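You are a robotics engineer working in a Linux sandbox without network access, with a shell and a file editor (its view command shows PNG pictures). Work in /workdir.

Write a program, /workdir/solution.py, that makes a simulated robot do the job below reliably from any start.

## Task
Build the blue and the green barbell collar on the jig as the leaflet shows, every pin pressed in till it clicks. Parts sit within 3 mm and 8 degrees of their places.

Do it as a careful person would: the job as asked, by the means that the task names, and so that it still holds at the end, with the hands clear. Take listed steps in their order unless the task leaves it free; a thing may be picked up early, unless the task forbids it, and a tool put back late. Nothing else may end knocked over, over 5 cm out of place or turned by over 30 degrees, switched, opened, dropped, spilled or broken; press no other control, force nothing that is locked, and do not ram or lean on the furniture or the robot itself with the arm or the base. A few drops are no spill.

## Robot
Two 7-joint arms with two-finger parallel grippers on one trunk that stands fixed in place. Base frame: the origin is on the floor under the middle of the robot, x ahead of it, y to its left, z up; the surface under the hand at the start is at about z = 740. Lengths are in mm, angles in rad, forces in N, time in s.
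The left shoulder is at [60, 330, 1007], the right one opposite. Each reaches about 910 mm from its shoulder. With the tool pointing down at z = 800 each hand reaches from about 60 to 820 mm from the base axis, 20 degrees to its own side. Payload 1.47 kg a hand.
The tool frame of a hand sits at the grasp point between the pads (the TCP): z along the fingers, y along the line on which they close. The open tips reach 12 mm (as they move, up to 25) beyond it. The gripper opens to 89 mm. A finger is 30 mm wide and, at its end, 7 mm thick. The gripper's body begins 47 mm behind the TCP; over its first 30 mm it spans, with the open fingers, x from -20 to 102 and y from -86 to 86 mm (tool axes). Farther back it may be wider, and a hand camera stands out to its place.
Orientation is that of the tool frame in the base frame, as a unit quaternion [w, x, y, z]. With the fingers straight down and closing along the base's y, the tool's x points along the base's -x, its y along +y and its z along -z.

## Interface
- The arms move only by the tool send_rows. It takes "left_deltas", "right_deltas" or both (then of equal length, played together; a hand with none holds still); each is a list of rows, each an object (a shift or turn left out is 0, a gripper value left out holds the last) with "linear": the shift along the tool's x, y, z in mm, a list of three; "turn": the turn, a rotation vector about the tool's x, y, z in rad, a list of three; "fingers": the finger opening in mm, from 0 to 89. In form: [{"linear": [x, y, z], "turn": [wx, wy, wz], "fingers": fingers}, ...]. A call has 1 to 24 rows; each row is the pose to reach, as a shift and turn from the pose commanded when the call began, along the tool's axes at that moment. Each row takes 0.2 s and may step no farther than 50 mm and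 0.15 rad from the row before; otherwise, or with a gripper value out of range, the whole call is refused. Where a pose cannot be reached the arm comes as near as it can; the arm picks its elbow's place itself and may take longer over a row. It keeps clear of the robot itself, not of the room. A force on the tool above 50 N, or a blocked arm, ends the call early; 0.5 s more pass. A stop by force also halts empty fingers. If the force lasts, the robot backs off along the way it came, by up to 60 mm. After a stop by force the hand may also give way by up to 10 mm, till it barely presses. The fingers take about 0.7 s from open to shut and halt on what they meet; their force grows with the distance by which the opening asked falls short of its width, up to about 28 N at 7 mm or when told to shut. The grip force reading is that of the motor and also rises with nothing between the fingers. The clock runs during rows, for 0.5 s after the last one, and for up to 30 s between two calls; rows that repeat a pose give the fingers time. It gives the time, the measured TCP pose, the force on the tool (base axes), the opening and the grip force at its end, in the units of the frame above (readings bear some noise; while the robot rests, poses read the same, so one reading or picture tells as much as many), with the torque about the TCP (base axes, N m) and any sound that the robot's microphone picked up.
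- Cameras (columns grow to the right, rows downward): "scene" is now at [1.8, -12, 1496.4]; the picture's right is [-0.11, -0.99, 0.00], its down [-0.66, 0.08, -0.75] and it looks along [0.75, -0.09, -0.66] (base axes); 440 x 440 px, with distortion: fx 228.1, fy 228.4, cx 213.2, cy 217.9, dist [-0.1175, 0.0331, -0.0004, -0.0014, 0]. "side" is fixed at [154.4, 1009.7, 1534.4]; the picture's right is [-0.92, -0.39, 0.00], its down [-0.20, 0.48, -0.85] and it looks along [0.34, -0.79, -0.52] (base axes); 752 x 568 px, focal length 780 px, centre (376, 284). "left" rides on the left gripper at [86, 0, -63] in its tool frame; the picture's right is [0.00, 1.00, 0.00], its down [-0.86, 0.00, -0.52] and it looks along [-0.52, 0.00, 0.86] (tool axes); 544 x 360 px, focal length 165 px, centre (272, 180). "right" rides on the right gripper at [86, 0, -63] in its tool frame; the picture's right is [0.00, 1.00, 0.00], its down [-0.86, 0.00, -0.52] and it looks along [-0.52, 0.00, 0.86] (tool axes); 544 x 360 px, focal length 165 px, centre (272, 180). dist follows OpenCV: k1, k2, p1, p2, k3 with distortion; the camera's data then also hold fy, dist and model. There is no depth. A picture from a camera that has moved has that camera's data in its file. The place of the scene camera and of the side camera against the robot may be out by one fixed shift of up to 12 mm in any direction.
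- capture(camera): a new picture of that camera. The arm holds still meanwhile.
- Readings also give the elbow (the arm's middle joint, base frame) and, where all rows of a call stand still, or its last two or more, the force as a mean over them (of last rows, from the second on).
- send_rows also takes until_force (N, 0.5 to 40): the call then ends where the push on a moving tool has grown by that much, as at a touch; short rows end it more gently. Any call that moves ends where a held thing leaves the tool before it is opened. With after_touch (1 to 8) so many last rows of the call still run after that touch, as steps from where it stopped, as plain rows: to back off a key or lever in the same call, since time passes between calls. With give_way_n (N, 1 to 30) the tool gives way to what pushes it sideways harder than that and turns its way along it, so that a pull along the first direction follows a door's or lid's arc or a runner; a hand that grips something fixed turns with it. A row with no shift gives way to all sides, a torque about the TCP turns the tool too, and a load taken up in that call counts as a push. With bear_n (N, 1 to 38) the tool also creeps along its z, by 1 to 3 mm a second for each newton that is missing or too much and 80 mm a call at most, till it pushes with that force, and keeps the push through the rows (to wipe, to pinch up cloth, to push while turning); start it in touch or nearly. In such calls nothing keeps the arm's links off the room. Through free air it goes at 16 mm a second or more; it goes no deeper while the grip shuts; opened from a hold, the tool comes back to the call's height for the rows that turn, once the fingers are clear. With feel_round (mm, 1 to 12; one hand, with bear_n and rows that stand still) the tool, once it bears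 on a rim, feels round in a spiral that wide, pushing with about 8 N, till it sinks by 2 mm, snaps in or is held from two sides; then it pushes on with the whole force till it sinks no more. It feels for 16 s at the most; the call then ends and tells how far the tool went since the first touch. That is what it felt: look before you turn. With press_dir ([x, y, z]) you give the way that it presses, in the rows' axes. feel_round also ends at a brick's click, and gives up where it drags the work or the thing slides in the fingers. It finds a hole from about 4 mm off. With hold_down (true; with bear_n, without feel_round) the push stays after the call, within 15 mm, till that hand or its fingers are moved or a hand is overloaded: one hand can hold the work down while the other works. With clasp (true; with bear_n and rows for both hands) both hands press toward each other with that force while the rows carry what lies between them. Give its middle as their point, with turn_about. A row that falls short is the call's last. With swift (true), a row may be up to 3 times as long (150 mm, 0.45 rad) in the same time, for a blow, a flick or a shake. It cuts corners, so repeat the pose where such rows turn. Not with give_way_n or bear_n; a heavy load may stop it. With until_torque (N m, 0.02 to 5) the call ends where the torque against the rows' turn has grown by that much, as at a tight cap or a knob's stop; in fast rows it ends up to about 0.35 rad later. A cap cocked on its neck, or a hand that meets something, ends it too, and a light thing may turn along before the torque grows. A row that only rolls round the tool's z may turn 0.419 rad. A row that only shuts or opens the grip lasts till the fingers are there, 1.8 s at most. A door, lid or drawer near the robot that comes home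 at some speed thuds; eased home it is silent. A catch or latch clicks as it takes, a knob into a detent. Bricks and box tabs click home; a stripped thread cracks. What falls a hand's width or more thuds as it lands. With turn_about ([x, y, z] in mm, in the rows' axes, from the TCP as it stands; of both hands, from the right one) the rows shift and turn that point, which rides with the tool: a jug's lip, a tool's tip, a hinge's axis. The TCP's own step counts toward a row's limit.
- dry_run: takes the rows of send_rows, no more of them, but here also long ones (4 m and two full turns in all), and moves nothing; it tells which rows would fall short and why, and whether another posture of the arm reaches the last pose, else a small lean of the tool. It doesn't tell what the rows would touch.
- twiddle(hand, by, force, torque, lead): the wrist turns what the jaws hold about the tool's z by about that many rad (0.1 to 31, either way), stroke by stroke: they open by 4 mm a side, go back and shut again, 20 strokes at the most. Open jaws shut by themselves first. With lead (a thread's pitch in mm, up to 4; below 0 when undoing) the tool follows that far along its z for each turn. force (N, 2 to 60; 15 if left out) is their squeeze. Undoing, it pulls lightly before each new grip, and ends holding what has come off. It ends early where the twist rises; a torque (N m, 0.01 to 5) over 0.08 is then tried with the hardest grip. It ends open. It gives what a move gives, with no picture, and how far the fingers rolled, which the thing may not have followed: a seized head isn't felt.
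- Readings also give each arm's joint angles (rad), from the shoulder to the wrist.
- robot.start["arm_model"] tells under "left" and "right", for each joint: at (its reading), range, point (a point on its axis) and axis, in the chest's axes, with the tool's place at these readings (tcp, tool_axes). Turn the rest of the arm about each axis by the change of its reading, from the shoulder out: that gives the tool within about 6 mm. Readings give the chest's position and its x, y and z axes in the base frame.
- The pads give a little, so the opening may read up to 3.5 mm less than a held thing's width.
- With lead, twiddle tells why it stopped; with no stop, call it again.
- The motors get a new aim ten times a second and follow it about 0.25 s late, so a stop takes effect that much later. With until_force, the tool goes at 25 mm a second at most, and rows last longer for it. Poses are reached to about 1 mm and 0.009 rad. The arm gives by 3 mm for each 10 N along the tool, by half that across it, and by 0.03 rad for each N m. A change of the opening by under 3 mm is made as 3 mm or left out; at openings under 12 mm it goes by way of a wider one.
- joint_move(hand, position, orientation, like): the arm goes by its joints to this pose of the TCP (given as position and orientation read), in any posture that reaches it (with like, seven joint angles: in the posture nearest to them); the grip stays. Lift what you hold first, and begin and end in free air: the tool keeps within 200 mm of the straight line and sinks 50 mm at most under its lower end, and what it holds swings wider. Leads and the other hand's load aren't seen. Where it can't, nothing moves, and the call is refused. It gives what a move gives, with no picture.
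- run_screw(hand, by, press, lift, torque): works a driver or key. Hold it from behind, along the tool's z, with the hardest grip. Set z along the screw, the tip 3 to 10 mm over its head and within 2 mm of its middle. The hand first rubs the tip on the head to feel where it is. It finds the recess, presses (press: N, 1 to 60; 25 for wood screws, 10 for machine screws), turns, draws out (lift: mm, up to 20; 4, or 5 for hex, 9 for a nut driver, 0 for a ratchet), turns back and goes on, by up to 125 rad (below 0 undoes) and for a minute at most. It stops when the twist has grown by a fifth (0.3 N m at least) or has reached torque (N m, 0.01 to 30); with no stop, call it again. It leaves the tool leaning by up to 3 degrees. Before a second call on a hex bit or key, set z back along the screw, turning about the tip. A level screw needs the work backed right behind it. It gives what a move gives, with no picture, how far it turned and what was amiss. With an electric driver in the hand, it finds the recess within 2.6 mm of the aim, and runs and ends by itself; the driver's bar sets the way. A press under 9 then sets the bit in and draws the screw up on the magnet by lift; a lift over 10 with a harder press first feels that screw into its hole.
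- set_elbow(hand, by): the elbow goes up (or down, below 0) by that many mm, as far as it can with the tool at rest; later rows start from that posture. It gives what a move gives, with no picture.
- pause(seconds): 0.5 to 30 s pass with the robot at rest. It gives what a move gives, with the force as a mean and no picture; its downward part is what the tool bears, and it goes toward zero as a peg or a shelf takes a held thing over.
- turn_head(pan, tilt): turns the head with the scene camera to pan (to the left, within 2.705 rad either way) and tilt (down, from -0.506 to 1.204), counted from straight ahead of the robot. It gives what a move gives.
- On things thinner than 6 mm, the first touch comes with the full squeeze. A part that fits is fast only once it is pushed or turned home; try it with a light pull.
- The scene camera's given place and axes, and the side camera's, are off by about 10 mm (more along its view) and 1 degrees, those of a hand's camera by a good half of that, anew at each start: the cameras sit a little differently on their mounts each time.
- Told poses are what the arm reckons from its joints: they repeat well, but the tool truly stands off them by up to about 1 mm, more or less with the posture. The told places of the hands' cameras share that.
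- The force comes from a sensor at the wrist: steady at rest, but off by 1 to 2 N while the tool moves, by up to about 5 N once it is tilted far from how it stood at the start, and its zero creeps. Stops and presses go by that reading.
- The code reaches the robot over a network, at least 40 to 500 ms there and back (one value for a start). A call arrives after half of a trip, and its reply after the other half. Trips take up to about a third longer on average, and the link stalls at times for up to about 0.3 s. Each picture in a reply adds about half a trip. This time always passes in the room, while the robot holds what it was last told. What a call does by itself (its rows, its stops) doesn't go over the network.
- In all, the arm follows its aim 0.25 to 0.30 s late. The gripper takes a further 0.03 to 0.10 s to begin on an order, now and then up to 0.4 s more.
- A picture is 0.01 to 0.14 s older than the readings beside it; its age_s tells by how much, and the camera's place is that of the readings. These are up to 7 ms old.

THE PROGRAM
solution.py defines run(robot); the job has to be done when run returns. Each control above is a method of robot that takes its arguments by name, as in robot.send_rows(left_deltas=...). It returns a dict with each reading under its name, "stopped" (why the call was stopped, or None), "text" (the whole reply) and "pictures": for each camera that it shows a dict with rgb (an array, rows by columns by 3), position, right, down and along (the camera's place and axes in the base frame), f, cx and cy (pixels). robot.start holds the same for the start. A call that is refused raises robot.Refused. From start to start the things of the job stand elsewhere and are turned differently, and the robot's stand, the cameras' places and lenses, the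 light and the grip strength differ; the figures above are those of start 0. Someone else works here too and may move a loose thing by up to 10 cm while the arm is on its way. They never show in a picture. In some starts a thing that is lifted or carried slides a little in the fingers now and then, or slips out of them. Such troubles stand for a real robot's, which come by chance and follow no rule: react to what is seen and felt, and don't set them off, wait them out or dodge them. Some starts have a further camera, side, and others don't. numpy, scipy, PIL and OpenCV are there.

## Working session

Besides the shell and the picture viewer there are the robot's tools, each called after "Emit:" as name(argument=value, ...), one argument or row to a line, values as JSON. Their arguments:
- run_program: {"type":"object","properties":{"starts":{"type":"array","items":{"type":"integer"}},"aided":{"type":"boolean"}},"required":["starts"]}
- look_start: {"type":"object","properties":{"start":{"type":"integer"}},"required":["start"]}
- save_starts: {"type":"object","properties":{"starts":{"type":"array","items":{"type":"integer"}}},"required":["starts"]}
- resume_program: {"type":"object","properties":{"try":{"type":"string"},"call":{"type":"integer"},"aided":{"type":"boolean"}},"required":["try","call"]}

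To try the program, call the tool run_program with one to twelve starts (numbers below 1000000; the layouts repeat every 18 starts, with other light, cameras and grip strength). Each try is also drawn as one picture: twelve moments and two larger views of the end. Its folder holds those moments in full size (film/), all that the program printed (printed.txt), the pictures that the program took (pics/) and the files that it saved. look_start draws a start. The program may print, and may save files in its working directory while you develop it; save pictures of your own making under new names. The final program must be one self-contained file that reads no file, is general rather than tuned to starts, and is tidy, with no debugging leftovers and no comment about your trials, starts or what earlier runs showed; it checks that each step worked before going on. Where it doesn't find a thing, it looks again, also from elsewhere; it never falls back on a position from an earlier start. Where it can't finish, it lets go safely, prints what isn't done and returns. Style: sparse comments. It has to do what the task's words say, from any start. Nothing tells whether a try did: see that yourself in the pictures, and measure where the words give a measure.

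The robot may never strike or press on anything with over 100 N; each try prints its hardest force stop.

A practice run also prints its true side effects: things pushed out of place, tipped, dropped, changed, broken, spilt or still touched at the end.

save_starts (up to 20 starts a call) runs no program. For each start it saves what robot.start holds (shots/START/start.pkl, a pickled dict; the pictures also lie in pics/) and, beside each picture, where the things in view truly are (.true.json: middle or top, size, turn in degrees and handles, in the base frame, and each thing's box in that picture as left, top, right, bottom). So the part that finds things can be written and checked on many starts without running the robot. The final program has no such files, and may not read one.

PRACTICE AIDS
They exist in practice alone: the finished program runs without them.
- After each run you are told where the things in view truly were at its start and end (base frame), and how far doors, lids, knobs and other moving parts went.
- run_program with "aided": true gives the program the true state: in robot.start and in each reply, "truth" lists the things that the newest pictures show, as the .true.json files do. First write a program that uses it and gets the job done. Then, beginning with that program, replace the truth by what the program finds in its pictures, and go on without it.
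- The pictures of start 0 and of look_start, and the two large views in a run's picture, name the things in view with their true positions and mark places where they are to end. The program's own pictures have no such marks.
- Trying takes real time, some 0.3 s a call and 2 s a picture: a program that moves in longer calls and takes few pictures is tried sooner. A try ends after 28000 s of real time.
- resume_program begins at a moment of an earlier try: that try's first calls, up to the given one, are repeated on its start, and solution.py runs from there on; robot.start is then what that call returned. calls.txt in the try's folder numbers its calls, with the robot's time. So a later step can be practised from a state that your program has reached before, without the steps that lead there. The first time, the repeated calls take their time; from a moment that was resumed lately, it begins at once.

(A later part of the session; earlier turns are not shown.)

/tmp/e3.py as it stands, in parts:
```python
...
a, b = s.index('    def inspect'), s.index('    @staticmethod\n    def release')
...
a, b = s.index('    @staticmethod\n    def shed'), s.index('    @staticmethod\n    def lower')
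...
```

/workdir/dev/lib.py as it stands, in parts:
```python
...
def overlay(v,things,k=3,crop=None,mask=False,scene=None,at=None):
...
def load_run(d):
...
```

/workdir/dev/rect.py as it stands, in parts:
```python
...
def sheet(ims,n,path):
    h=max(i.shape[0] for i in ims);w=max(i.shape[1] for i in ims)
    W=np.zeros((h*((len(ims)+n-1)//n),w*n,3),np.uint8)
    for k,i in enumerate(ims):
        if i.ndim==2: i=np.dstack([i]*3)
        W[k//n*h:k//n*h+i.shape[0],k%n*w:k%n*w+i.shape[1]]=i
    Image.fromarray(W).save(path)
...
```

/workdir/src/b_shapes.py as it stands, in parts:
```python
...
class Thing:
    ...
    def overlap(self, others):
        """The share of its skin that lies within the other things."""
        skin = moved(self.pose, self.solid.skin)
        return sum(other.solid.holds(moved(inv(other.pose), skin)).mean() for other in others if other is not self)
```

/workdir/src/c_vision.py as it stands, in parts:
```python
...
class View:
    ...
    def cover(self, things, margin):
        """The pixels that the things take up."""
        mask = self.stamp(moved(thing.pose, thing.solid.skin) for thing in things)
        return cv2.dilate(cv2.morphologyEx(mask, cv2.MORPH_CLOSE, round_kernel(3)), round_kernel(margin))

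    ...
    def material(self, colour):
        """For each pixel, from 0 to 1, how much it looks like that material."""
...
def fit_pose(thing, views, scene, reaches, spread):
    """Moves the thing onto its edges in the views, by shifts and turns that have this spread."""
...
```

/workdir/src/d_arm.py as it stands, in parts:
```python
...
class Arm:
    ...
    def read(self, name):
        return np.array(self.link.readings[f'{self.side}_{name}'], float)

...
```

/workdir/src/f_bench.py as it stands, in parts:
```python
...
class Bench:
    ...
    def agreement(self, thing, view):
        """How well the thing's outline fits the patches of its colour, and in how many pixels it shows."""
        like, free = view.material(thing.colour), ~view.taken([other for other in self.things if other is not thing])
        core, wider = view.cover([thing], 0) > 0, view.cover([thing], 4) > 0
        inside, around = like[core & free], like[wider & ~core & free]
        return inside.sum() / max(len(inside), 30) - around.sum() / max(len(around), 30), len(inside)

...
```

```bash
cd /workdir && cat src/d_arm.py src/e_room.py; cat dev/log.py dev/lib.py dev/pads.py
```

```text
# ---------------------------------------------------------------- arms

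def stance_of(pose):
    """Splits a tool pose into its place, its lean from straight down and its yaw."""
    lean = swing(-Z, pose[:3, 2])
    upright = turn(-lean) @ pose @ DOWN
    return np.r_[pose[:3, 3], lean[:2], np.arctan2(upright[1, 0], upright[0, 0])]


def pose_of(stance):
    return shift(stance[:3]) @ turn((stance[3], stance[4], 0)) @ turn(stance[5] * Z) @ DOWN


def steps_between(start, end, stride=45, twist=.14):
    """Stances from after the start to the end, no farther apart than a row may step."""
    way = end - start
    count = int(max(norm(way[:3]) / stride, (norm(way[3:5]) + abs(way[5])) / twist)) + 1
    return [start + way * k / count for k in range(1, count + 1)]


def row(start, pose):
    step = inv(start) @ pose
    return {'linear': step[:3, 3].tolist(), 'turn': turn_of(step).tolist()}


class Link:
    """The robot and its latest readings."""

    def __init__(self, robot):
        self.robot, self.readings, self.clicks = robot, robot.start, 0

    def call(self, control, **arguments):
        try:
            self.readings = getattr(self.robot, control)(**arguments)
        except self.robot.Refused as refusal:
            raise Setback(f'{control} was refused: {refusal}') from None
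        self.clicks += any(sound in str(self.readings.get('heard')) for sound in ('snap', 'click'))
        return self.readings


class Arm:
    def __init__(self, link, side):
        self.link, self.side, self.sign = link, side, 1 if side == 'left' else -1
        start = link.robot.start
        self.shoulder = (np.array(start['chest position'])
                         + np.array(start['arm_model'][side]['point'][1]) @ np.array(start['chest axes']))
        self.waiting = flat(300, self.sign * 560, 1020, self.sign * rad(90)) @ DOWN
        self.mount, self.offset, self.bias, self.skews = CAMERA, np.zeros(3), np.zeros(3), []
        self.load, self.held, self.width = None, None, 0

    def read(self, name):
        return np.array(self.link.readings[f'{self.side}_{name}'], float)

    @property
    def gap(self):
        return float(self.read('finger_gap'))

    @property
    def waits(self):
        return norm((self.pose - self.waiting)[:3, 3]) < 40

    @property
    def holds(self):
        return self.load is not None and abs(self.gap - self.width) < 3

    def carried(self):
        """The thing in the fingers, if it is still there."""
        if not self.holds:
            raise Setback(f'the {self.load.kind} has slipped')
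        return self.load

    @property
    def pose(self):
        w, x, y, z = self.read('orientation')
        return frame(Rotation.from_quat((x, y, z, w)).as_matrix(), self.read('position') + self.bias + self.offset)

    def wrist(self, pose):
        """With the elbow up, roughly: where the sixth joint lies, how far the seventh is turned, and how far the wrist
        is from being straight or bent backwards."""
        back = pose[:3, 3] - 247 * pose[:3, 2]
        out = unit((back - self.shoulder) * (1, 1, 0))
        line = back - 70 * out - self.shoulder
        slope = np.arctan2(line[2], line @ out) - np.arccos(np.clip((norm(line) ** 2 + 34600) / (702 * norm(line)), -1, 1))
        forearm, side = out * np.cos(slope + .45) + Z * np.sin(slope + .45), np.array([-out[1], out[0], 0])
        x, y, _ = -forearm @ pose[:3, :3]
        bend = np.hypot(pose[:3, 2] @ side, max(0, pose[:3, 2] @ np.cross(side, forearm)))
        return back + 76 * unit(pose[:3, :2] @ (x, y)), wrap(self.sign * np.arctan2(y, x) - np.pi), bend

    def stretch(self, pose):
        return norm(self.wrist(pose)[0] - self.shoulder)

    def strain(self, pose):
        """A cost that grows near the ends of the arm's reach and of the wrist's turn."""
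        joint, roll, bend = self.wrist(pose)
        stretch = norm(joint - self.shoulder)
        if not 230 < stretch < 643 or abs(roll) > 2.95 or bend < .33:
            return np.inf
        return max(0, stretch - 610) / 25 + max(0, 300 - stretch) / 40 + 2 * max(0, abs(roll) - 2.4) + 8 * max(0, .6 - bend)

    def wound(self, start, roll, pose):
        """The pose as a stance, with the yaw that keeps the wrist within its turn on the way there."""
        end = stance_of(pose)
        end[5] = start[5] + wrap(end[5] - start[5])
        for share in np.linspace(0, 1, 7):
            roll += wrap(self.wrist(pose_of(start + (end - start) * share))[1] - roll)
        end[5] += self.sign * (wrap(roll) - roll)
        return end

    def stances(self, poses):
        """The present stance and those of the poses."""
        chain, roll = [stance_of(self.pose)], self.read('joint angles')[6]
        for pose in poses:
            chain.append(self.wound(chain[-1], roll, pose))
            roll = self.wrist(pose)[1]
        return chain

    def reaches(self, chain):
        """Whether the arm, as it stands, could follow the chain of stances."""
        legs = [(a, b) for a, b in zip(chain, chain[1:]) if norm(b - a) > 1e-3]
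        for twist in (.5, .8, 1.2, 2):
            poses = [pose_of(step) for a, b in legs for step in steps_between(a, b, 900, twist)]
            if len(poses) <= 24:
                break
        rows, last = [row(self.pose, pose) for pose in poses], 0 * X
        for step in rows:
            turns = step['turn'] - np.outer((0, 2 * np.pi), unit(np.array(step['turn'])))
            last = turns[norm(turns - last, axis=1).argmin()]
            step['turn'] = last.tolist()
        try:
            answer = self.link.robot.dry_run(**{f'{self.side}_deltas': rows})
        except self.link.robot.Refused as refusal:
            LOG('dry run refused', refusal)
            return True
        if answer.get(f'{self.side} hand would fall short'): LOG('   dry', len(poses), self.read('joint angles'), answer['text'][:250])
        return not answer.get(f'{self.side} hand would fall short')

    def run(self, chain, fingers=None, rest=0, stride=45, **options):
        """Moves through a chain of stances. Returns whether it ended at the force that the options ask for."""
        poses = [pose_of(step) for a, b in zip(chain, chain[1:]) for step in steps_between(a, b, stride)]
        poses += poses[-1:] * rest
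        aim, grip = pose_of(chain[0]), {} if fingers is None else {'fingers': float(np.clip(fingers, 0, 89))}
        while poses:
            batch, poses = poses[:22], poses[22:]
            rows = {f'{self.side}_deltas': [{**row(aim, pose), **grip} for pose in batch]}
            reply, aim = self.link.call('send_rows', **rows, **options), batch[-1]
            if 'as was asked' in str(reply['stopped']):
                return True
            if reply['stopped']:
                raise Setback(reply['stopped'])
            miss = inv(aim) @ self.pose
            if 'out of reach' in reply['text'] and max(norm(miss[:3, 3]), 60 * norm(turn_of(miss))) > (2 if options else 12):
                raise OutOfReach(f'the {self.side} arm fell short')
        return False

    def move(self, pose, fingers=None, rest=0, stride=45):
        self.run(self.stances([pose]), fingers, rest, stride)

    def settle(self, pose, within=.3):
        """Moves to a pose nearby and corrects what the arm misses it by."""
        for _ in range(4):
            if self.run(self.stances([pose]), rest=1, stride=5, until_force=4):
                raise Setback('the hand met something')
            miss = inv(pose) @ self.pose
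            if norm(miss[:3, 3]) < within and norm(turn_of(miss)) < within / 50:
                return
        if norm(miss[:3, 3]) > 2.5:
            raise OutOfReach(f'the {self.side} arm fell short')

    def feel(self, way, force, stride=5):
        """Shifts the tool till it meets that force. Returns how far it stayed from the end of the way."""
        end = shift(way) @ self.pose
        self.run(self.stances([end]), stride=stride, until_force=force)
        return float((end - self.pose)[:3, 3] @ unit(way))

    def press(self, depth, force):
        """Pushes straight down till it clicks, at most that far and that hard, and backs off. Returns how far it got.

        Under load the arm creeps sideways and would drag the work along, so each short step steers against that."""
        start, zero, clicks = self.pose[:3, 3], self.read('force'), self.link.clicks
        asked = gone = load = np.zeros(3)
        while self.link.clicks == clicks and load[2] < force and -gone[2] < depth and -asked[2] < depth + 1.5 * force:
            step = np.r_[(.15 * load - .6 * gone)[:2].clip(-1.5, 1.5), -2.2]
            self.move(shift(step) @ self.pose, rest=2)
            asked, gone, load = asked + step, self.pose[:3, 3] - start, self.read('force') - zero
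            LOG('  push', gone, load, self.link.clicks - clicks)
        self.move(shift(gone - asked + 2 * Z) @ self.pose, stride=6)
        return -gone[2]

    def grip(self, opening):
        self.link.call('send_rows', **{f'{self.side}_deltas': [{'fingers': float(np.clip(opening, 0, 89))}] * 2})
        return self.gap

    def unfold(self):
        """Goes to the waiting place by the joints, which leaves the elbow up."""
        x, y, z, w = Rotation.from_matrix(self.waiting[:3, :3]).as_quat()
        self.link.call('joint_move', hand=self.side, position=self.waiting[:3, 3].tolist(), orientation=[w, x, y, z],
                       like=[-.15, -.35, 0, 2.3, 0, 1.2, -1.9])

    def look(self):
        view = View(self, self.link.robot.capture(camera=self.side)['pictures'][self.side], self.gap)
        self.skews.append(view.told[:3, 3] - self.read('position'))
        self.trust(view)
        return view

    def trust(self, view):
        """Reckons the tool's place from now on as the view does."""
        self.bias = np.median(self.skews, 0) + view.slip


# ---------------------------------------------------------------- room to move

RING = np.c_[np.vstack([(0, 0), polar(1, np.arange(0, 360, 45))]), np.zeros(9)]
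BLOCKS = np.array([((-38, 38), (-55, 55), (-160, -53)), ((38, 102), (-50, 50), (-95, -47)),
                   ((-90, -38), (-35, 35), (-170, -110)), ((-48, 48), (-48, 48), (-290, -160))])
BODY = np.vstack([lattice(*[np.linspace(a, b, int((b - a) / 14) + 2) for a, b in block]) for block in BLOCKS])
BODY = BODY[np.unique(np.r_[ConvexHull(BODY).vertices, np.nonzero(BODY[:, 2] > -70)[0], np.arange(0, len(BODY), 3)])]
FINGER = lattice(np.linspace(-16, 16, 11), (0, .5, 1), np.r_[0:20:3, 20:76:7])


def finger_thickness(back):
    return np.interp(back, (0, 36, 58, 75), (7, 21.5, 40, 42))


def finger_points(gap):
    wide, share, back = FINGER.T
    points = np.c_[wide, gap / 2 + share * finger_thickness(back), fingertip(gap) - back]
    return np.vstack([points, points * (1, -1, 1)])


def hand_distance(points, gap):
    """Roughly how far points in the tool's frame are from the fingers with this opening, or from near the hand's body."""
    x, y, back = abs(points[..., 0]), abs(points[..., 1]), fingertip(gap) - points[..., 2]
    fingers = np.maximum.reduce([x - 16, y - gap / 2 - finger_thickness(back), -back, back - 76])
    blocks = [(abs(points - block.mean(1)) - np.ptp(block, axis=1) / 2).max(-1) - 8 for block in BLOCKS]
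    return np.minimum.reduce([fingers] + blocks)


class Relief:
    """The heights of the table and of the things on it, on a 1 mm grid."""
    CORNER, SIZE = np.array([100, -850]), np.array([1100, 1700])

    def __init__(self, ground, things):
        heights = ground.copy()
        for thing in things:
            points = moved(thing.pose, np.vstack([thing.solid.skin, thing.solid.points]))
            np.maximum.at(heights, self.cells(points), np.float32(points[:, 2]))
        self.fine = cv2.morphologyEx(heights, cv2.MORPH_CLOSE, np.ones((5, 5), np.uint8))
        self.coarse = cv2.dilate(self.fine, np.ones((17, 17), np.uint8))

    def cells(self, points):
        cells = np.rint(points[..., :2] - self.CORNER).astype(int).clip(0, self.SIZE - 1)
        return cells[..., 0], cells[..., 1]

    def above(self, points, margin=None):
        """How high the points are above what is under them, or within the margin of that."""
        if margin is None:
            return float((points[:, 2] - self.coarse[self.cells(points)]).min())
        return float((points[:, 2] - self.fine[self.cells(points + margin * RING[:, None])]).min())

    def room(self, pose, gap):
        """How far the fingers keep from things as they come down to the pose; below 0 if the hand does not fit."""
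        body, fingers, room = moved(pose, BODY), moved(pose, finger_points(gap)), -1
        for margin in (0, 1, 2, 3, 4.5, 6):
            if self.above(fingers, margin) < 0:
                break
            room = margin
        if room < 0 or self.above(body) > 6:
            return room
        return 0 if self.above(body, 4) > 3 else -1

    def route(self, arm, chain, points, floor):
        """Stances from the first to the last of the chain that keep the points above the floor and clear of things."""
        start, end = chain
        routes = []
        for back in (0, 40, 90, 150, 220):
            drawn = [np.r_[min(stance[0], max(start[0], end[0]) - back), stance[1:]] for stance in chain]
            ends = [start] + drawn * bool(back) + [end]
            steps = [start] + [step for a, b in zip(ends, ends[1:]) for step in steps_between(a, b, 12)]
            clouds = [moved(pose_of(step), points) for step in steps]
            level = max(step[2] + 10 - min(self.above(cloud), cloud[:, 2].min() - floor) for step, cloud in zip(steps, clouds))
            raised = [np.r_[step[:2], max(step[2], level), step[3:]] for step in ends]
            path = [step for a, b in zip(raised, raised[1:]) for step in steps_between(a, b)]
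            stiff = sum(arm.stretch(pose_of(step)) > 646 or arm.stretch(pose_of(step)) < 200 for step in path)
            routes.append((level + .3 * back + 40 * stiff, back, raised))
            if level < min(start[2], end[2]) + 10 and not stiff:
                break
        return [start] + min(routes)[2] + [end]


def gaze(target, distance, yaw, pitch):
    """A tool pose whose camera has the target in clear view, ahead of the fingers."""
    slant = np.interp(distance, (110, 170), (.08, .35))
    sight = CAMERA[:3, 3] + distance * np.array([-np.sin(slant), 0, np.cos(slant)])
    return shift(target) @ turn(yaw * Z) @ DOWN @ turn(pitch * Y) @ shift(-sight)
import pickle, time, traceback
np.set_printoptions(suppress=True, linewidth=200, precision=1)
import resource; _rec = open('views.pkl', 'wb'); _log = open('log.txt', 'w'); _t0 = time.time(); _shots = []; _links = []; _shows = []; _builders = []
def LOG(*a):
    __import__('builtins').print('%4.0f #%d' % (_links[-1].readings['clock'] if _links else 0, _links[-1].count if _links else 0), *[round(float(x), 2) if isinstance(x, (float, np.floating)) else x for x in a], file=_log, flush=True)
def SHOW(view, things, tag):
    _shows.append((view.number, view.slip.copy(), [(t.kind, t.colour, t.pose.copy()) for t in things], tag)); return 'S%d' % (len(_shows) - 1)
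_li, _lc = Link.__init__, Link.call
def _init(self, robot): _li(self, robot); _links.append(self); self.count = 0
def _call(self, control, **k):
    self.count += 1; r = _lc(self, control, **k)
    extra = [l for l in r['text'].splitlines() if not l.startswith(('left_', 'right_', 'clock', 'chest', 'head pan')) and 'as was asked' not in l and 'joints allow' not in l and l.strip()]
    if extra: LOG('   >', ' | '.join(extra)[:300])
    return r
Link.__init__, Link.call = _init, _call
_ar = Arm.reaches
def _reaches(self, chain): self.link.count += 1; return _ar(self, chain)
Arm.reaches = _reaches
_vi = View.__init__
def _view(self, arm, picture, gap):
    _vi(self, arm, picture, gap); self.number = len(_shots); _shots.append(_rec.tell()); pickle.dump((arm.side, picture, gap), _rec); _rec.flush()
    if self.number > 1: arm.link.count += 1
View.__init__ = _view
_bi = Builder.__init__
def _binit(self, robot): _bi(self, robot); _builders.append(self)
Builder.__init__ = _binit
_run = run
def run(robot):
    try: _run(robot)
    except Exception as e:
        LOG(traceback.format_exc()); print('FAILED', repr(e)[:100])
    LOG('END real', time.time() - _t0, 'rss', _rss()); _dump()
def _rss(): return resource.getrusage(resource.RUSAGE_SELF).ru_maxrss // 1024
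def _dump():
    b = _builders[-1]
    out = {'arms': {a.side: (a.mount, a.offset) for a in b.arms}, 'things': [(t.kind, t.colour, t.pose) for t in b.bench.things], 'shows': _shows}
    pickle.dump(({k: v for k, v in (_starts[0] if _starts else b.link.robot.start).items() if k != 'pictures'}, _shots, out), open('shots.pkl', 'wb'))
def _plain(t): return t and (t.kind, t.colour, t.pose.copy())
def _state(b):
    n = b.bench; r = {k: v for k, v in b.link.readings.items() if k != 'pictures'}; s = {k: v for k, v in _starts[0].items() if k != 'pictures'}
    return dict(start=s, readings=r, count=b.link.count, arms=[(a.mount, a.offset, a.bias, a.skews) for a in b.arms], jig=n.jig.pose, rack=n.rack.pose, leaflet=_plain(n.leaflet),
                loose=[_plain(t) for t in n.loose], hints=dict(n.hints), tasks=[(_plain(t.thing), t.done) for t in b.tasks])
_starts = []; print = lambda *a: (LOG('PRINT', *a), __import__('builtins').print(str(a[0])[:90])); _co = Builder.step; _states = {}; _now = [None]
def _step(self, task, clearing=False):
    if not _starts: _starts.append(self.link.robot.start)
    k = -1 if clearing else self.tasks.index(task)
    if k != _now[0]:
        _now[0] = k; _states.setdefault(k, pickle.dumps(_state(self))); pickle.dump(_states, open('states.pkl', 'wb')); LOG('TASK', k, task.name, 'real %.0f' % (time.time() - _t0), 'rss', _rss())
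    _dump()
    return _co(self, task, clearing)
Builder.step = _step
# offline access to the program's parts
import sys,pickle,glob,time,os
sys.path.insert(0,'/workdir/dev')
from rect import sheet,en
for _f in sorted(glob.glob('/workdir/src/[a-z]_*.py')): exec(compile(open(_f).read(),_f,'exec'))
np.set_printoptions(suppress=True,linewidth=200,precision=2)
class FakeRobot:
    def __init__(s,start): s.start=start
def start_of(n): return pickle.load(open(f'/workdir/shots/{n}/start.pkl','rb'))
def truth_of(n):
    import json
    out={}
    for f in glob.glob(f'/workdir/shots/{n}/pics/*.true.json'):
        for t in json.load(open(f))['things']: out[(t['name'],tuple(t['centre']))]=t
    return list(out.values())
def overlay(v,things,k=3,crop=None,mask=False,scene=None,at=None):
    im=cv2.resize(en(v.image),None,fx=k,fy=k,interpolation=cv2.INTER_CUBIC); al=[]
    if mask:
        for c in cv2.findContours(cv2.resize(v.gripper_mask(),None,fx=k,fy=k,interpolation=cv2.INTER_NEAREST),cv2.RETR_LIST,cv2.CHAIN_APPROX_NONE)[0]: cv2.polylines(im,[c],True,(0,255,255),1)
    for t in things:
        P,uv,n=v.trace(t,things if scene is None else scene,2)
        if len(P)==0: continue
        d,w=v.find_steps(uv,n,2)
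        for p,dd,ww in zip(uv,d,w):
            a=(p+.5)*k-.5; al.append(a)
            cv2.circle(im,tuple(np.round(a*8).astype(int)),7,(255,255,0) if ww>0 and abs(dd)<.7 else (255,0,0),-1,cv2.LINE_AA,3)
    if crop:
        c=(np.mean(al,0) if at is None and al else v.project(np.array(at if at is not None else things[0].middle,float))*k).astype(int); x=int(np.clip(c[0]-crop//2,0,im.shape[1]-crop)); y=int(np.clip(c[1]-crop//2,0,im.shape[0]-crop)); im=im[y:y+crop,x:x+crop]
    return im
def load_cal(n):
    d,m,J,R=pickle.load(open('/workdir/dev/cal.pkl','rb'))[n]
    st,shots=pickle.load(open(d+'/shots.pkl','rb')); L=Link(FakeRobot(st)); arms={h:Arm(L,h) for h in ('left','right')}
    for h in arms: arms[h].mount=m[h]
    V=[]
    for tag,h,pic,gap in shots: v=View(arms[h],pic,gap); v.tag=tag; V.append(v)
    jig=Thing('jig','',J); rack=Thing('rack','wood',R)
    for h in arms:
        W=[v for v in V if v.arm.side==h]
        def put(x):
            for v in W: v.slip=x.copy()
        adjust(put,[2,2,2],[(v,t) for v in W if v.tag=='cal' for t in (jig,rack)],[jig,rack],(4,2))
    V0=[View(arms[h],st['pictures'][h],89) for h in arms]
    return st,arms,V,V0,jig,rack
def plane(v,T,x0,x1,y0,y1,s):
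    g=lattice(np.arange(y1,y0,-1/s),np.arange(x0,x1,1/s),[0])[:,[1,0,2]]; n=len(np.arange(y1,y0,-1/s))
    return en(cv2.remap(v.image,np.float32(v.project(moved(T,g))).reshape(n,-1,2),None,cv2.INTER_CUBIC))

def LOG(*a): print(*[round(float(x),2) if isinstance(x,(float,np.floating)) else x for x in a])
OFF={'hinge jaw':(0,25.5),'catch jaw':(-23.7,-12.7),'lever jaw':(23.7,-12.7),'lever':(-18,-36),'pin':(0,0)}
def bench_of(n):
    if n in (0,):
        st,shots,out=pickle.load(open(f'/workdir/runs/008_start{n}/shots.pkl','rb')); L=Link(FakeRobot(st)); arms={h:Arm(L,h) for h in ('left','right')}
        V=[View(arms[h],p,g) for h,p,g in shots]
        for h in arms:
            arms[h].mount=out[h]['mount']; arms[h].offset=(out['left']['jig']-out[h]['jig'])[:3,3]
        b=Bench(out['left']['jig']); b.rack.pose=out['left']['rack']; return b,V
    st,arms,V,V0,jig,rack=load_cal(n); b=Bench(jig.pose); b.rack.pose=rack.pose
    return b,V0+V

def full_bench(n):
    b,V=bench_of(n); lp,ps=pickle.load(open('/workdir/dev/parts.pkl','rb'))[n]
    b.leaflet=Thing('leaflet','',lp); b.loose=[Thing(*p) for p in ps]+[Thing('pad','black',b.rack.pose@shift(((k-2.5)*PITCH,-.6,0))) for k in range(6)]
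    return b,V
def load_run(d):
    st,shots,out=pickle.load(open(d+'/shots.pkl','rb')); L=Link(FakeRobot(st)); arms={h:Arm(L,h) for h in ('left','right')}
    for h in arms: arms[h].mount,arms[h].offset=out['arms'][h]
    class Lazy(dict):
        def __missing__(s,k):
            r=shots[k]
            if isinstance(r,int): f=open(d+'/views.pkl','rb'); f.seek(r); r=pickle.load(f)
            h,p,g=r; s[k]=View(arms[h],p,g); return s[k]
    T=[Thing(*t) for t in out['things']]; b=Bench(T[0].pose); b.rack=T[1]; b.leaflet=T[2]; b.leaflet.colour='motley'; b.loose=T[3:]
    return b,Lazy(),out
# data set: builds the jaws, then drops pads along their way and records views of them (aided)
_data = []
def _truth(r): return [t for t in r.get('truth', []) if 'pad' in t['name']]
def _build(self):
    self.prepare(); self.tasks = list_tasks(self.bench.jig); b = self.bench; rng = np.random.default_rng(int(abs(b.jig.pose[:3, 3].sum()) * 1000))
    self.carry_out(self.tasks[:8]); known = []
    for task in [self.tasks[14 + k] for k in rng.permutation(6)]:
        for _ in range(4):
            self.step(task)
            if any(a.load for a in self.arms): break
        else: continue
        arm = [a for a in self.arms if a.load][0]
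        try:
            plan = self.planner.deliver(arm, 0); pose = shift(task.hover * Z) @ plan.goal @ inv(arm.held)
            self.can_reach(arm, [pose], [arm.gap]); way = self.way_through(arm, [pose], [arm.gap]); share = rng.uniform(0, .85)
            self.follow(arm, way[:2] + [way[1] + (way[-2] - way[1]) * share], None, 0)
        except Setback as e: LOG('setback', e)
        last = arm.pose[:3, 3]; arm.grip(arm.width + 22); arm.load = None; arm.grip(0)
        eye = self.nearest_arm(last)
        far = [view for yaw in (50, 180, 300) for view in self.look_at(eye, np.r_[last[:2], b.table], 230, yaw, 0)]
        T = _truth(self.link.robot.capture(camera='scene')) + _truth(self.link.robot.capture(camera=eye.side)); self.link.count += 2
        racked = [t.middle for t in b.loose if t.kind == 'pad']
        new = [t for t in T if not count_near(np.array(t['centre']), known + racked, 4)]
        LOG('DROP', round(share, 2), moved(inv(b.jig.pose), last), [moved(inv(b.jig.pose), np.array(t['centre'], float)) for t in new])
        if not new: continue
        t = min(new, key=lambda t: norm((t['centre'] - last)[:2])); c = np.array(t['centre'], float); spot = c + np.r_[rng.normal(0, 5, 2), 0]
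        known = [np.array(x['centre'], float) for x in T]; eye = self.nearest_arm(spot)
        near = [view for yaw in (50, 170, 290) for view in self.look_at(eye, spot, 120, yaw, -12)]
        _data.append(dict(last=last, far=[v.number for v in far], near=[v.number for v in near], truth=t, all=T, spot=spot, loose=[_plain(x) for x in b.loose], fitted=[_plain(x) for x in b.fitted]))
        pickle.dump(_data, open('pads.pkl', 'wb'))
Builder.build = _build
```

```bash
cd /workdir && cat dev/lg.sh dev/show.py dev/sum.sh dev/ed.py; ls runs | tail -12; grep -n "placed\|SETBACK\|seat \|TASK" runs/025_start24/log.txt | head -40
```

```text
#!/bin/bash
# lg.sh RUN [from-time] [to-time] : the log without the routine lines
awk -v a=${2:-0} -v b=${3:-99999} '{ if ($1+0>=a && $1+0<=b && $2 ~ /^#/) print }' /workdir/runs/$1*/log.txt | grep -v "${X:-  push\|mount\|patch.*(\|   support\|   descend}" | sed 's/np.float64//g; s/  */ /g; s/\[ /[/g; s/ \]/]/g; s/array//g' | cut -c1-${W:-170}
# python dev/show.py RUNDIR sel [crop] ; sel = comma list of S numbers, ranges a-b or tags
exec(open('/workdir/dev/lib.py').read())
d=glob.glob('/workdir/runs/'+sys.argv[1]+'*')[0]; b,V,out=load_run(d); S=out['shows']; crop=int(sys.argv[3]) if len(sys.argv)>3 else 400; zoom=float(sys.argv[4]) if len(sys.argv)>4 else 2; ks=[]
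for w in sys.argv[2].split(','):
    ks+=[k for k,s in enumerate(S) if s[3]==w] if w.isalpha() else list(range(int(w.split('-')[0]),int(w.split('-')[-1])+1))
ims=[]
for k in ks:
    n,slip,T,tag=S[k]; v=V[n]; v.slip=slip; T=[Thing(*t) for t in T]
    im=overlay(v,T if not os.environ.get('BARE') else [],zoom,crop or None,at=T[0].middle).copy(); cv2.putText(im,'S%d %s %s'%(k,tag,T[0].kind),(3,14),0,.5,(255,0,255),1); ims.append(im)
sheet(ims,max(1,min(len(ims),1600//ims[0].shape[1])),'/workdir/v/a.png')
#!/bin/bash
for d in /workdir/runs/$1_*; do f=$d/log.txt; echo "$(basename $d) setb $(grep -c SETBACK $f) lost $(grep -c LOST $f) sweep $(grep -c SWEEP $f) clicks $(grep -c 'pressed .* 1$' $f) $(grep 'END real' $f | cut -c1-60) $(grep PRINT $f | cut -c1-100)"; done
def sub(f,a,b,n=1):
    f='/workdir/src/'+f.replace('.py','')+'.py' if '/' not in f else f
    s=open(f).read(); assert s.count(a)>=1,(f,a); assert n!=1 or s.count(a)==1,('many',f,a); open(f,'w').write(s.replace(a,b))
023_start22
024_start22
025_start18
025_start19
025_start21
025_start23
025_start24
025_start26
025_start28
025_start30
025_start31
025_start34
25: 184 #131 TASK 0 hinge jaw of the blue collar real 176 rss 349
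33: 230 #164 seat 0.95 [-0.8  0.   0.9] [0.3 0.  0.7]
34: 235 #168 placed 0.77 339 1.13 [0.  0.6 0.8] [ 0.1 -0.1  0.4] S2
35: 235 #168 TASK 1 hinge jaw of the green collar real 225 rss 349
43: 284 #204 seat 0.63 [0.7 0.2 0.6] [ 0.  -0.2  0.5]
44: 288 #208 placed 0.9 344 1.18 [ 0.1 -0.8  0.5] [ 0.3 -0.   0.5] S5
45: 288 #208 TASK 2 catch jaw of the blue collar real 263 rss 349
53: 338 #244 seat 1.17 [-0.2 -0.5  1.2] [0.1 0.2 0.8]
54: 342 #248 placed 0.74 398 0.91 [-0.4  0.3  0.3] [-0.  -0.   0.5] S8
55: 342 #248 TASK 3 catch jaw of the green collar real 308 rss 349
66: 392 #280 seat 6.12 [-1.8 -1.1  6.1] [0.3 0.5 0.2]
67: 392 #280 SETBACK it does not go down into its place
70: 412 #297 seat 1.59 [-0.1  0.3  1.6] [0.9 0.3 0.8]
71: 416 #301 placed 0.91 349 1.19 [-0.6  0.   1. ] [-0.1  0.  -0.1] S12
72: 416 #301 TASK 4 lever jaw of the blue collar real 371 rss 349
79: 462 #333 seat 1.61 [-0.5  0.2  1.6] [0.2 0.3 0.5]
80: 466 #337 placed 0.74 321 1.07 [-0.4  0.1  0.7] [0.1 0.4 0.5] S15
81: 466 #337 TASK 5 lever jaw of the green collar real 414 rss 349
89: 514 #372 seat 0.71 [0.1 0.5 0.7] [0.6 0.3 0.2]
90: 518 #376 placed 0.91 327 0.88 [ 0.1 -0.5  0.5] [-0.  -0.2  0.2] S18
91: 518 #376 TASK 6 lever of the blue collar real 455 rss 349
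100: 562 #410 seat 1.29 [0.4 0.9 1.3] [-2.2 -1.   0.1]
101: 566 #414 placed 0.71 365 4.18 [-1.1 -0.8  0.6] [-0.6  0.1 -3.9] S21
102: 566 #414 SETBACK it does not sit right
129: 746 #496 SETBACK it met something on the way down
132: 758 #507 SETBACK it met something on the way down
135: 771 #518 SETBACK it met something on the way down
154: 837 #570 SETBACK it met something on the way down
157: 850 #581 SETBACK it met something on the way down
160: 862 #591 SETBACK it met something on the way down
163: 875 #602 SETBACK it met something on the way down
178: 919 #635 SETBACK the lever is no longer where it was
187: 951 #662 SETBACK it met something on the way down
190: 963 #673 SETBACK it met something on the way down
193: 975 #684 SETBACK it met something on the way down
196: 987 #695 SETBACK it met something on the way down
211:1032 #728 SETBACK the lever is no longer where it was
220:1062 #752 SETBACK it met something on the way down
223:1074 #763 SETBACK it met something on the way down
226:1086 #774 SETBACK it met something on the way down
```

```bash
cd /workdir && for r in runs/02[1-5]_start*; do grep -h -B3 "placed" $r/log.txt 2>/dev/null | grep "inspect lever \[\|placed" | awk -v r=$r '/inspect lever \[/{f=1;next} f&&/placed/{print r, $0; f=0}' ; done | cut -c1-150 | sort -k7 -n | tail -50
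```

```text
runs/025_start19  520 #401 placed 0.82 352 0.67 [ 0.1 -0.2  0.5] [-0.6 -0.  -0.1] S21
runs/025_start21  591 #439 placed 0.83 357 0.78 [-0.  -0.3  0.4] [-0.5 -0.3 -0.3] S25
runs/025_start31  565 #421 placed 0.86 321 0.81 [ 0.1 -0.2  0.4] [-0.6  0.6  0.4] S23
runs/025_start26  722 #431 placed 0.73 345 0.82 [-0.4 -0.   0.5] [-0.6 -0.   0.3] S23
runs/025_start18  562 #406 placed 0.89 339 0.92 [-0.4 -0.5  0.4] [-0.6  0.2  0. ] S20
runs/025_start30  626 #427 placed 0.85 358 0.94 [ 0.1 -0.1  0.6] [-1.   0.8  0.2] S23
runs/025_start28  621 #434 placed 0.88 323 0.98 [ 0.2 -0.1  0.6] [-0.8  0.7  0.2] S23
runs/025_start30  566 #388 placed 0.89 345 1.04 [-0.2 -0.7  0.4] [-0.5 -0.1  0.3] S20
runs/025_start23  574 #407 placed 0.83 334 1.06 [-0.  -0.5  0.6] [-0.7  0.1  0.6] S21
runs/025_start18  605 #441 placed 0.88 341 1.07 [ 0.3 -0.3  0.5] [-0.4  0.5 -0.3] S23
runs/025_start21  635 #472 placed 0.88 322 1.09 [-0.2  0.1  0.6] [-0.4  0.2  0.7] S28
runs/025_start28  571 #399 placed 0.83 355 1.09 [ 0.3 -0.5  0.1] [-0.7  0.4 -0.4] S20
runs/025_start26  772 #464 placed 0.72 335 1.25 [-0.  -0.4  1. ] [-0.5  0.3  0.3] S26
runs/025_start23  629 #448 placed 0.87 307 1.29 [ 0.2 -0.5  0.7] [-0.4 -0.5  0.2] S24
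runs/025_start34 1104 #613 placed 0.87 343 1.34 [ 0.1 -0.6  1. ] [-0.3 -0.   0.5] S39
runs/025_start19  575 #440 placed 0.84 330 1.54 [-0.8 -0.3  0.5] [-0.5  0.5  0.6] S24
runs/025_start31  610 #456 placed 0.88 325 1.56 [-0.4 -0.2  0.6] [-0.9  0.9  0.9] S26
runs/025_start34 1051 #580 placed 0.83 347 1.76 [-0.2 -0.4  1. ] [-1.   0.2 -1.5] S36
runs/025_start24  566 #414 placed 0.71 365 4.18 [-1.1 -0.8  0.6] [-0.6  0.1 -3.9] S21
```

```bash
cd /workdir && dev/lg.sh 025_start24 518 750 | head -40; python dev/show.py 025_start24 20,21 420 3
```

```text
 518 #376 placed 0.91 327 0.88 [0.1 -0.5 0.5] [-0. -0.2 0.2] S18
 518 #376 TASK 6 lever of the blue collar real 455 rss 349
 526 #381 PLAN lever of the blue collar left 2.4 True opening 25.1 lean 8.0 8.0
 533 #385 relocate lever 0.8 366 [327.1 -65.7 750.] S19
 533 #385 worth -0.47
 533 #385 patch blue [513.2 -38.1 755.3] None
 544 #393 grip lever gap 9.3 width 9.1 miss [0.3 0. 0.] [0.2 -0.3 0.3]
 544 #394 deliver left 0.35 True None [574.8 -33.2 769.6]
 550 #400 inspect lever [-0.5 0.4 1.5] held 0.77 338 1 [-0. 0.3 0.7] [0.1 0.5 -0.2] S20
 562 #410 seat 1.29 [0.4 0.9 1.3] [-2.2 -1. 0.1]
 566 #414 placed 0.71 365 4.18 [-1.1 -0.8 0.6] [-0.6 0.1 -3.9] S21
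 566 #414 SETBACK it does not sit right
 582 #426 clump [538.2 -6.5 769.3] 19419.73
 582 #426 clump [525.1 -52.5 779.8] 3336.72
 582 #426 resting -0.16 [536.1 -4.5 762.2] [0.6 0.8 0.] S22
 582 #426 leaning 0.0 [548.4 6.9 790.1] [-1. 0.1 -0.1] S23
 582 #426 leaning -0.07 [517.2 -22.1 763.5] [0.4 -0.9 -0.4] S24
 618 #439 clump [527.3 -25.1 775.7] 14608.21
 618 #439 clump [553.3 21.5 773.2] 2163.08
 618 #439 resting 0.4 [533.2 -16. 778.5] [-0. -0. 1.] S25
 618 #439 leaning 0.42 [533. -15.7 778.7] [-0. -0. 1.] S26
 618 #439 leaning 0.42 [533. -15.7 778.7] [-0. -0. 1.] S27
 652 #452 clump [529.4 -24.2 775.1] 16643.26
 652 #452 clump [555.8 20.1 773.1] 1664.01
 652 #452 resting 0.4 [533.3 -16.3 778.9] [-0. -0. 1.] S28
 652 #452 leaning 0.41 [533.3 -16.2 779.2] [-0. -0. 1.] S29
 652 #452 leaning 0.42 [533.3 -16.2 779.1] [-0. -0. 1.] S30
 688 #465 clump [521.4 -35.4 768.3] 23876.79
 688 #465 clump [551.9 12. 769.2] 5482.26
 688 #465 resting -0.14 [536.4 -7.7 764.] [0.6 0.8 0.] S31
 688 #465 leaning 0.1 [556.3 10.6 791.3] [-1. 0.2 -0.1] S32
 688 #465 leaning 0.0 [543.4 9.2 767.9] [0.3 -0.9 -0.3] S33
 713 #471 PLAN lever of the blue collar right 3.57 True opening 25.1 lean 8.0 8.0
 718 #475 relocate lever 0.9 332 [477.5 -345.2 750.] S34
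 728 #483 grip lever gap 9.3 width 9.1 miss [0.2 0.4 -0.8] [0.3 -0.5 0.7]
 729 #484 deliver right 1.71 True None [574.8 -33.2 769.6]
 740 #491 inspect lever [-0.1 0.3 0.7] held 0.82 311 1 [0.2 -0.2 0.5] [0. 0.2 0.3] S35
 746 #496 SETBACK it met something on the way down
 748 #497 deliver right 3.7 True None [574.8 -33.2 769.6]
```

View /workdir/v/a.png

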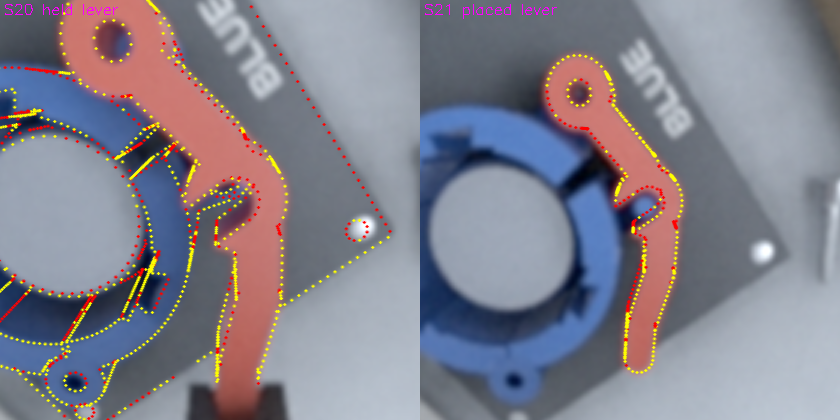

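```bash
cd /workdir && cat > /tmp/t1.py <<'E'
exec(open('/workdir/dev/lib.py').read())
d='/workdir/runs/025_start24'; b,V,out=load_run(d); S=out['shows']
n,slip,T,tag=S[26]; t=Thing(*T[0]); print(t.middle,[ (x.kind,x.middle) for x in b.loose if x.kind!='pad'])
b.loose=[x for x in b.loose if x.kind!='lever']
ims=[]
for k in range(n,n+3):
    v=V[k]; seen=Thing(t.kind,t.colour,t.pose); share,c=fit_pose(seen,[v],b.things,(3,2),(1,1,1,1e-5,1e-5,1e-5))
    print(k,share,c,b.agreement(seen,v),seen.middle-t.middle)
    ims.append(overlay(v,[seen],3,400,scene=b.things))
    m=cv2.resize(np.uint8(255*v.material('red')),None,fx=1,fy=1)
print(t.overlap(b.things))
sheet(ims,3,'/workdir/v/a.png')
E
python /tmp/t1.py
```

```text
[532.99 -15.74 778.66] [('lever', array([526.44,  69.38, 750.03])), ('lever', array([ 514.23, -363.05,  750.03])), ('hinge jaw', array([601.93, -32.79, 767.91])), ('hinge jaw', array([ 601.49, -172.72,  767.58])), ('catch jaw', array([558.4 ,  -8.79, 770.47])), ('catch jaw', array([ 557.93, -148.59,  770.48])), ('lever jaw', array([558.94, -57.86, 770.35])), ('lever jaw', array([ 558.84, -197.52,  770.34]))]
53 0.7388724035608308 337 (np.float32(0.62277067), 2602) [-0.37 -0.42  0.63]
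54 0.7848605577689243 251 (np.float32(0.7836137), 2370) [ 0.35 -0.1   0.37]
55 0.7446808510638298 188 (np.float32(0.4190451), 2728) [0.06 0.22 1.55]
0.050236966824644555
```

View /workdir/v/a.png

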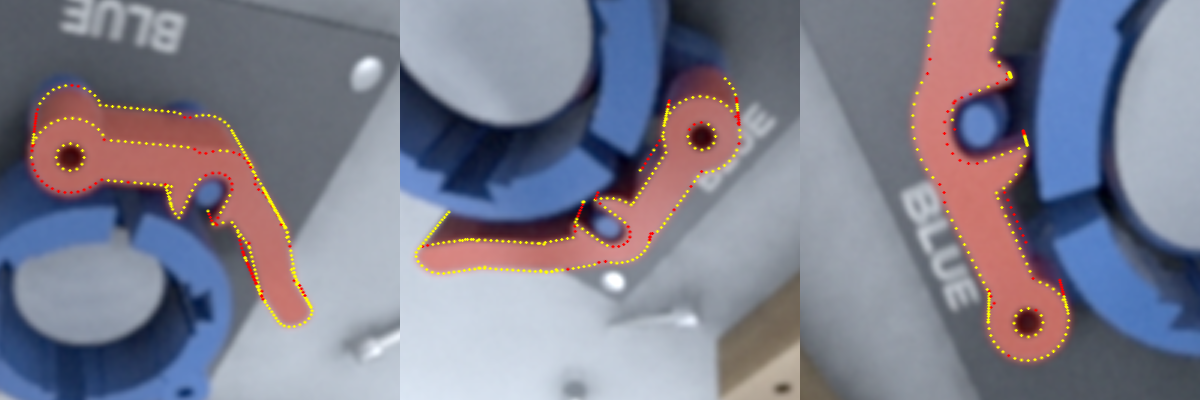

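```bash
cd /workdir && cat > /tmp/t1.py <<'E'
exec(open('/workdir/dev/lib.py').read())
d='/workdir/runs/025_start24'; b,V,out=load_run(d); S=out['shows']
n,slip,T,tag=S[26]; t=Thing(*T[0])
ims=[]
for k in range(n,n+3):
    v=V[k]; ims.append(np.uint8(v.image))
for k in range(n,n+3):
    v=V[k]; ims.append(np.uint8(255*np.dstack([v.material(c) for c in ('red','green','blue')])))
    c=v.cover([t],0)>0; print(np.median(v.image[c],0), np.median(v.image.reshape(-1,3),0))
sheet(ims,3,'/workdir/v/a.png')
E
python /tmp/t1.py
```

```text
[111.79  52.    48.07] [ 91.99  96.2  105.45]
[97.7  52.65 53.18] [77.1  78.27 87.58]
[110.9   51.43  47.36] [63.42 63.15 66.28]
```

View /workdir/v/a.png

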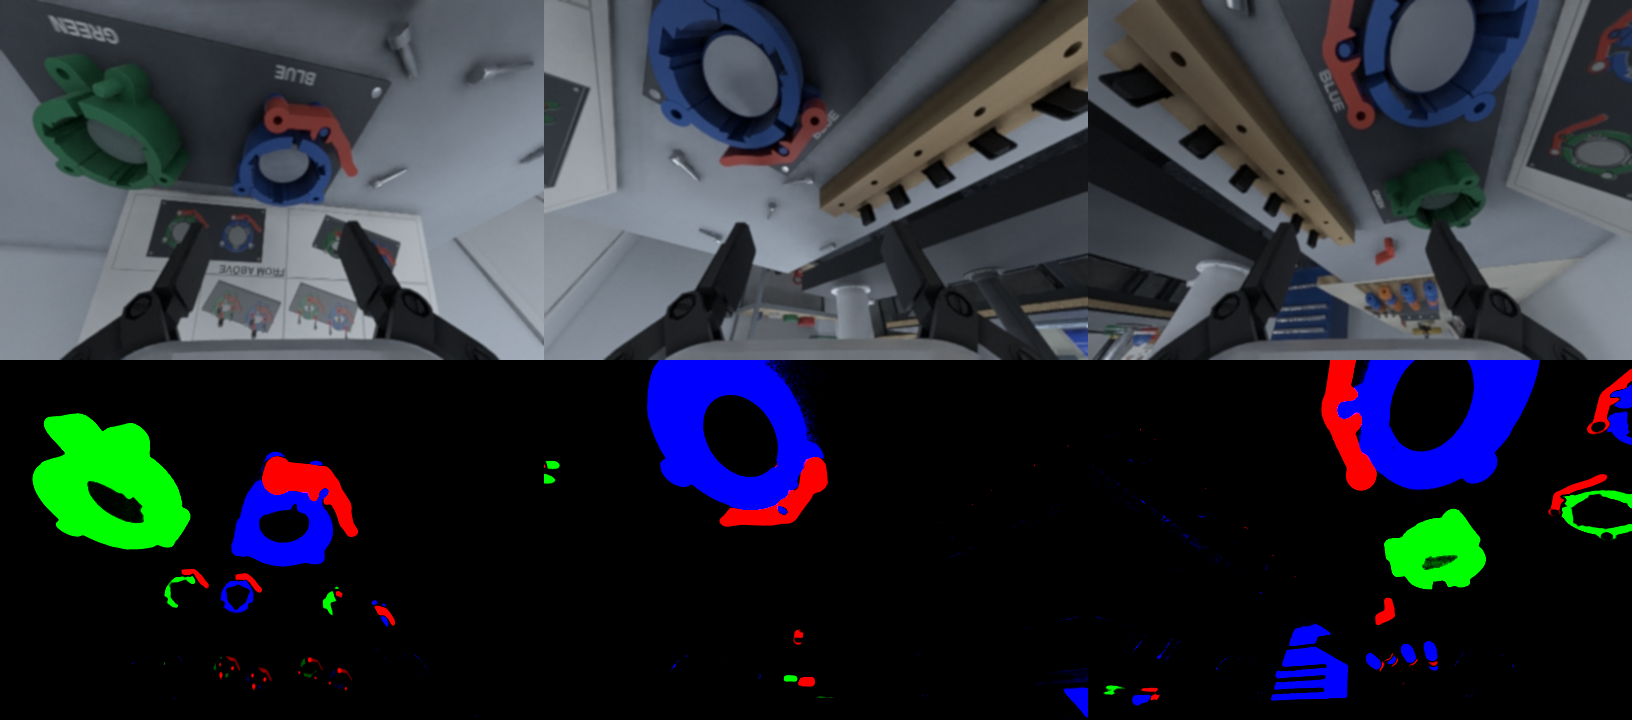

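```bash
cd /workdir && cat dev/disc.py dev/ff.py; nproc; free -g | head -2
```

```text
exec(open('/workdir/dev/lib.py').read())
import re,io
SHOW=lambda *a:''
for d in sys.argv[1:]:
    b,V,out=load_run(d); st=pickle.loads(pickle.load(open(d+'/states.pkl','rb'))[-1]); old=[Thing(*t) for t in st['loose'] if t[0]!='pad']
    b.loose=[Thing(*t) for t in st['loose'] if t[0]=='pad']; views=[V[k] for k in range(26)]
    with contextlib.redirect_stdout(io.StringIO()) as s: b.discover(views)
    new=b.loose[6:]; w=sorted(float(x) for x in re.findall(r'worth (\S+)',s.getvalue()))
    print(d[-8:],len(old),len(new),'off %.1f'%max(min([t.offset(o.pose) for t in new if t.kind==o.kind]+[99]) for o in old),w,flush=True)
exec(open('/workdir/dev/lib.py').read())
import re
for d in sorted(glob.glob('/workdir/runs/'+sys.argv[1]+'*')):
    if not os.path.exists(d+'/shots.pkl'): continue
    b,V,out=load_run(d); S=out['shows']; states=pickle.load(open(d+'/states.pkl','rb')); seen=[]
    for l in open(d+'/log.txt'):
        m=re.search(r' TASK (-?\d+)',l)
        if m:
            st=pickle.loads(states[int(m[1])]); b.loose=[Thing(*t) for t in st['loose'] if t[0] not in('pin',)]; b.fitted=[Thing(*t) for t,_ in st['tasks'] if t]
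        m=re.match(r'.*#\d+ +(resting|leaning) (\S+) .* S(\d+)',l)
        if not m or int(m[3])>=len(S): continue
        n,_,T,_=S[int(m[3])]; th=Thing(*T[0])
        if th.kind=='pad' and sys.argv[2]!='pad' or th.kind!='pad' and sys.argv[2]=='pad': continue
        if sum(th.offset(p)<3 for p in seen)>1: continue
        seen.append(th.pose); views=[V[k] for k in range(n,n+3)]
        b.loose=[t for t in b.loose if t.kind!=th.kind or t.colour!=th.colour or t.kind=='pad' and norm(t.middle-th.middle)>30]
        p=th.pose; sh,_=fit_pose(th,views,b.things,(2,),(1e-3,)*3+(1e-5,)*3); each=[]; ag=b.agreement(th,views)
        for v in views:
            th.pose=p; each.append(fit_pose(th,[v],b.things,(3,2),(1,1,1)+(1e-5,)*3)[0])
        th.pose=p
        print(d[-2:],'S'+m[3],m[1][:4],th.kind,m[2],'share %.2f agree %.2f overlap %.2f each'%(sh,ag,th.overlap(b.things)),np.array(each),flush=True)
        V.clear()
2
               total        used        free      shared  buff/cache   available
Mem:               3           0           3           0           0           3
```

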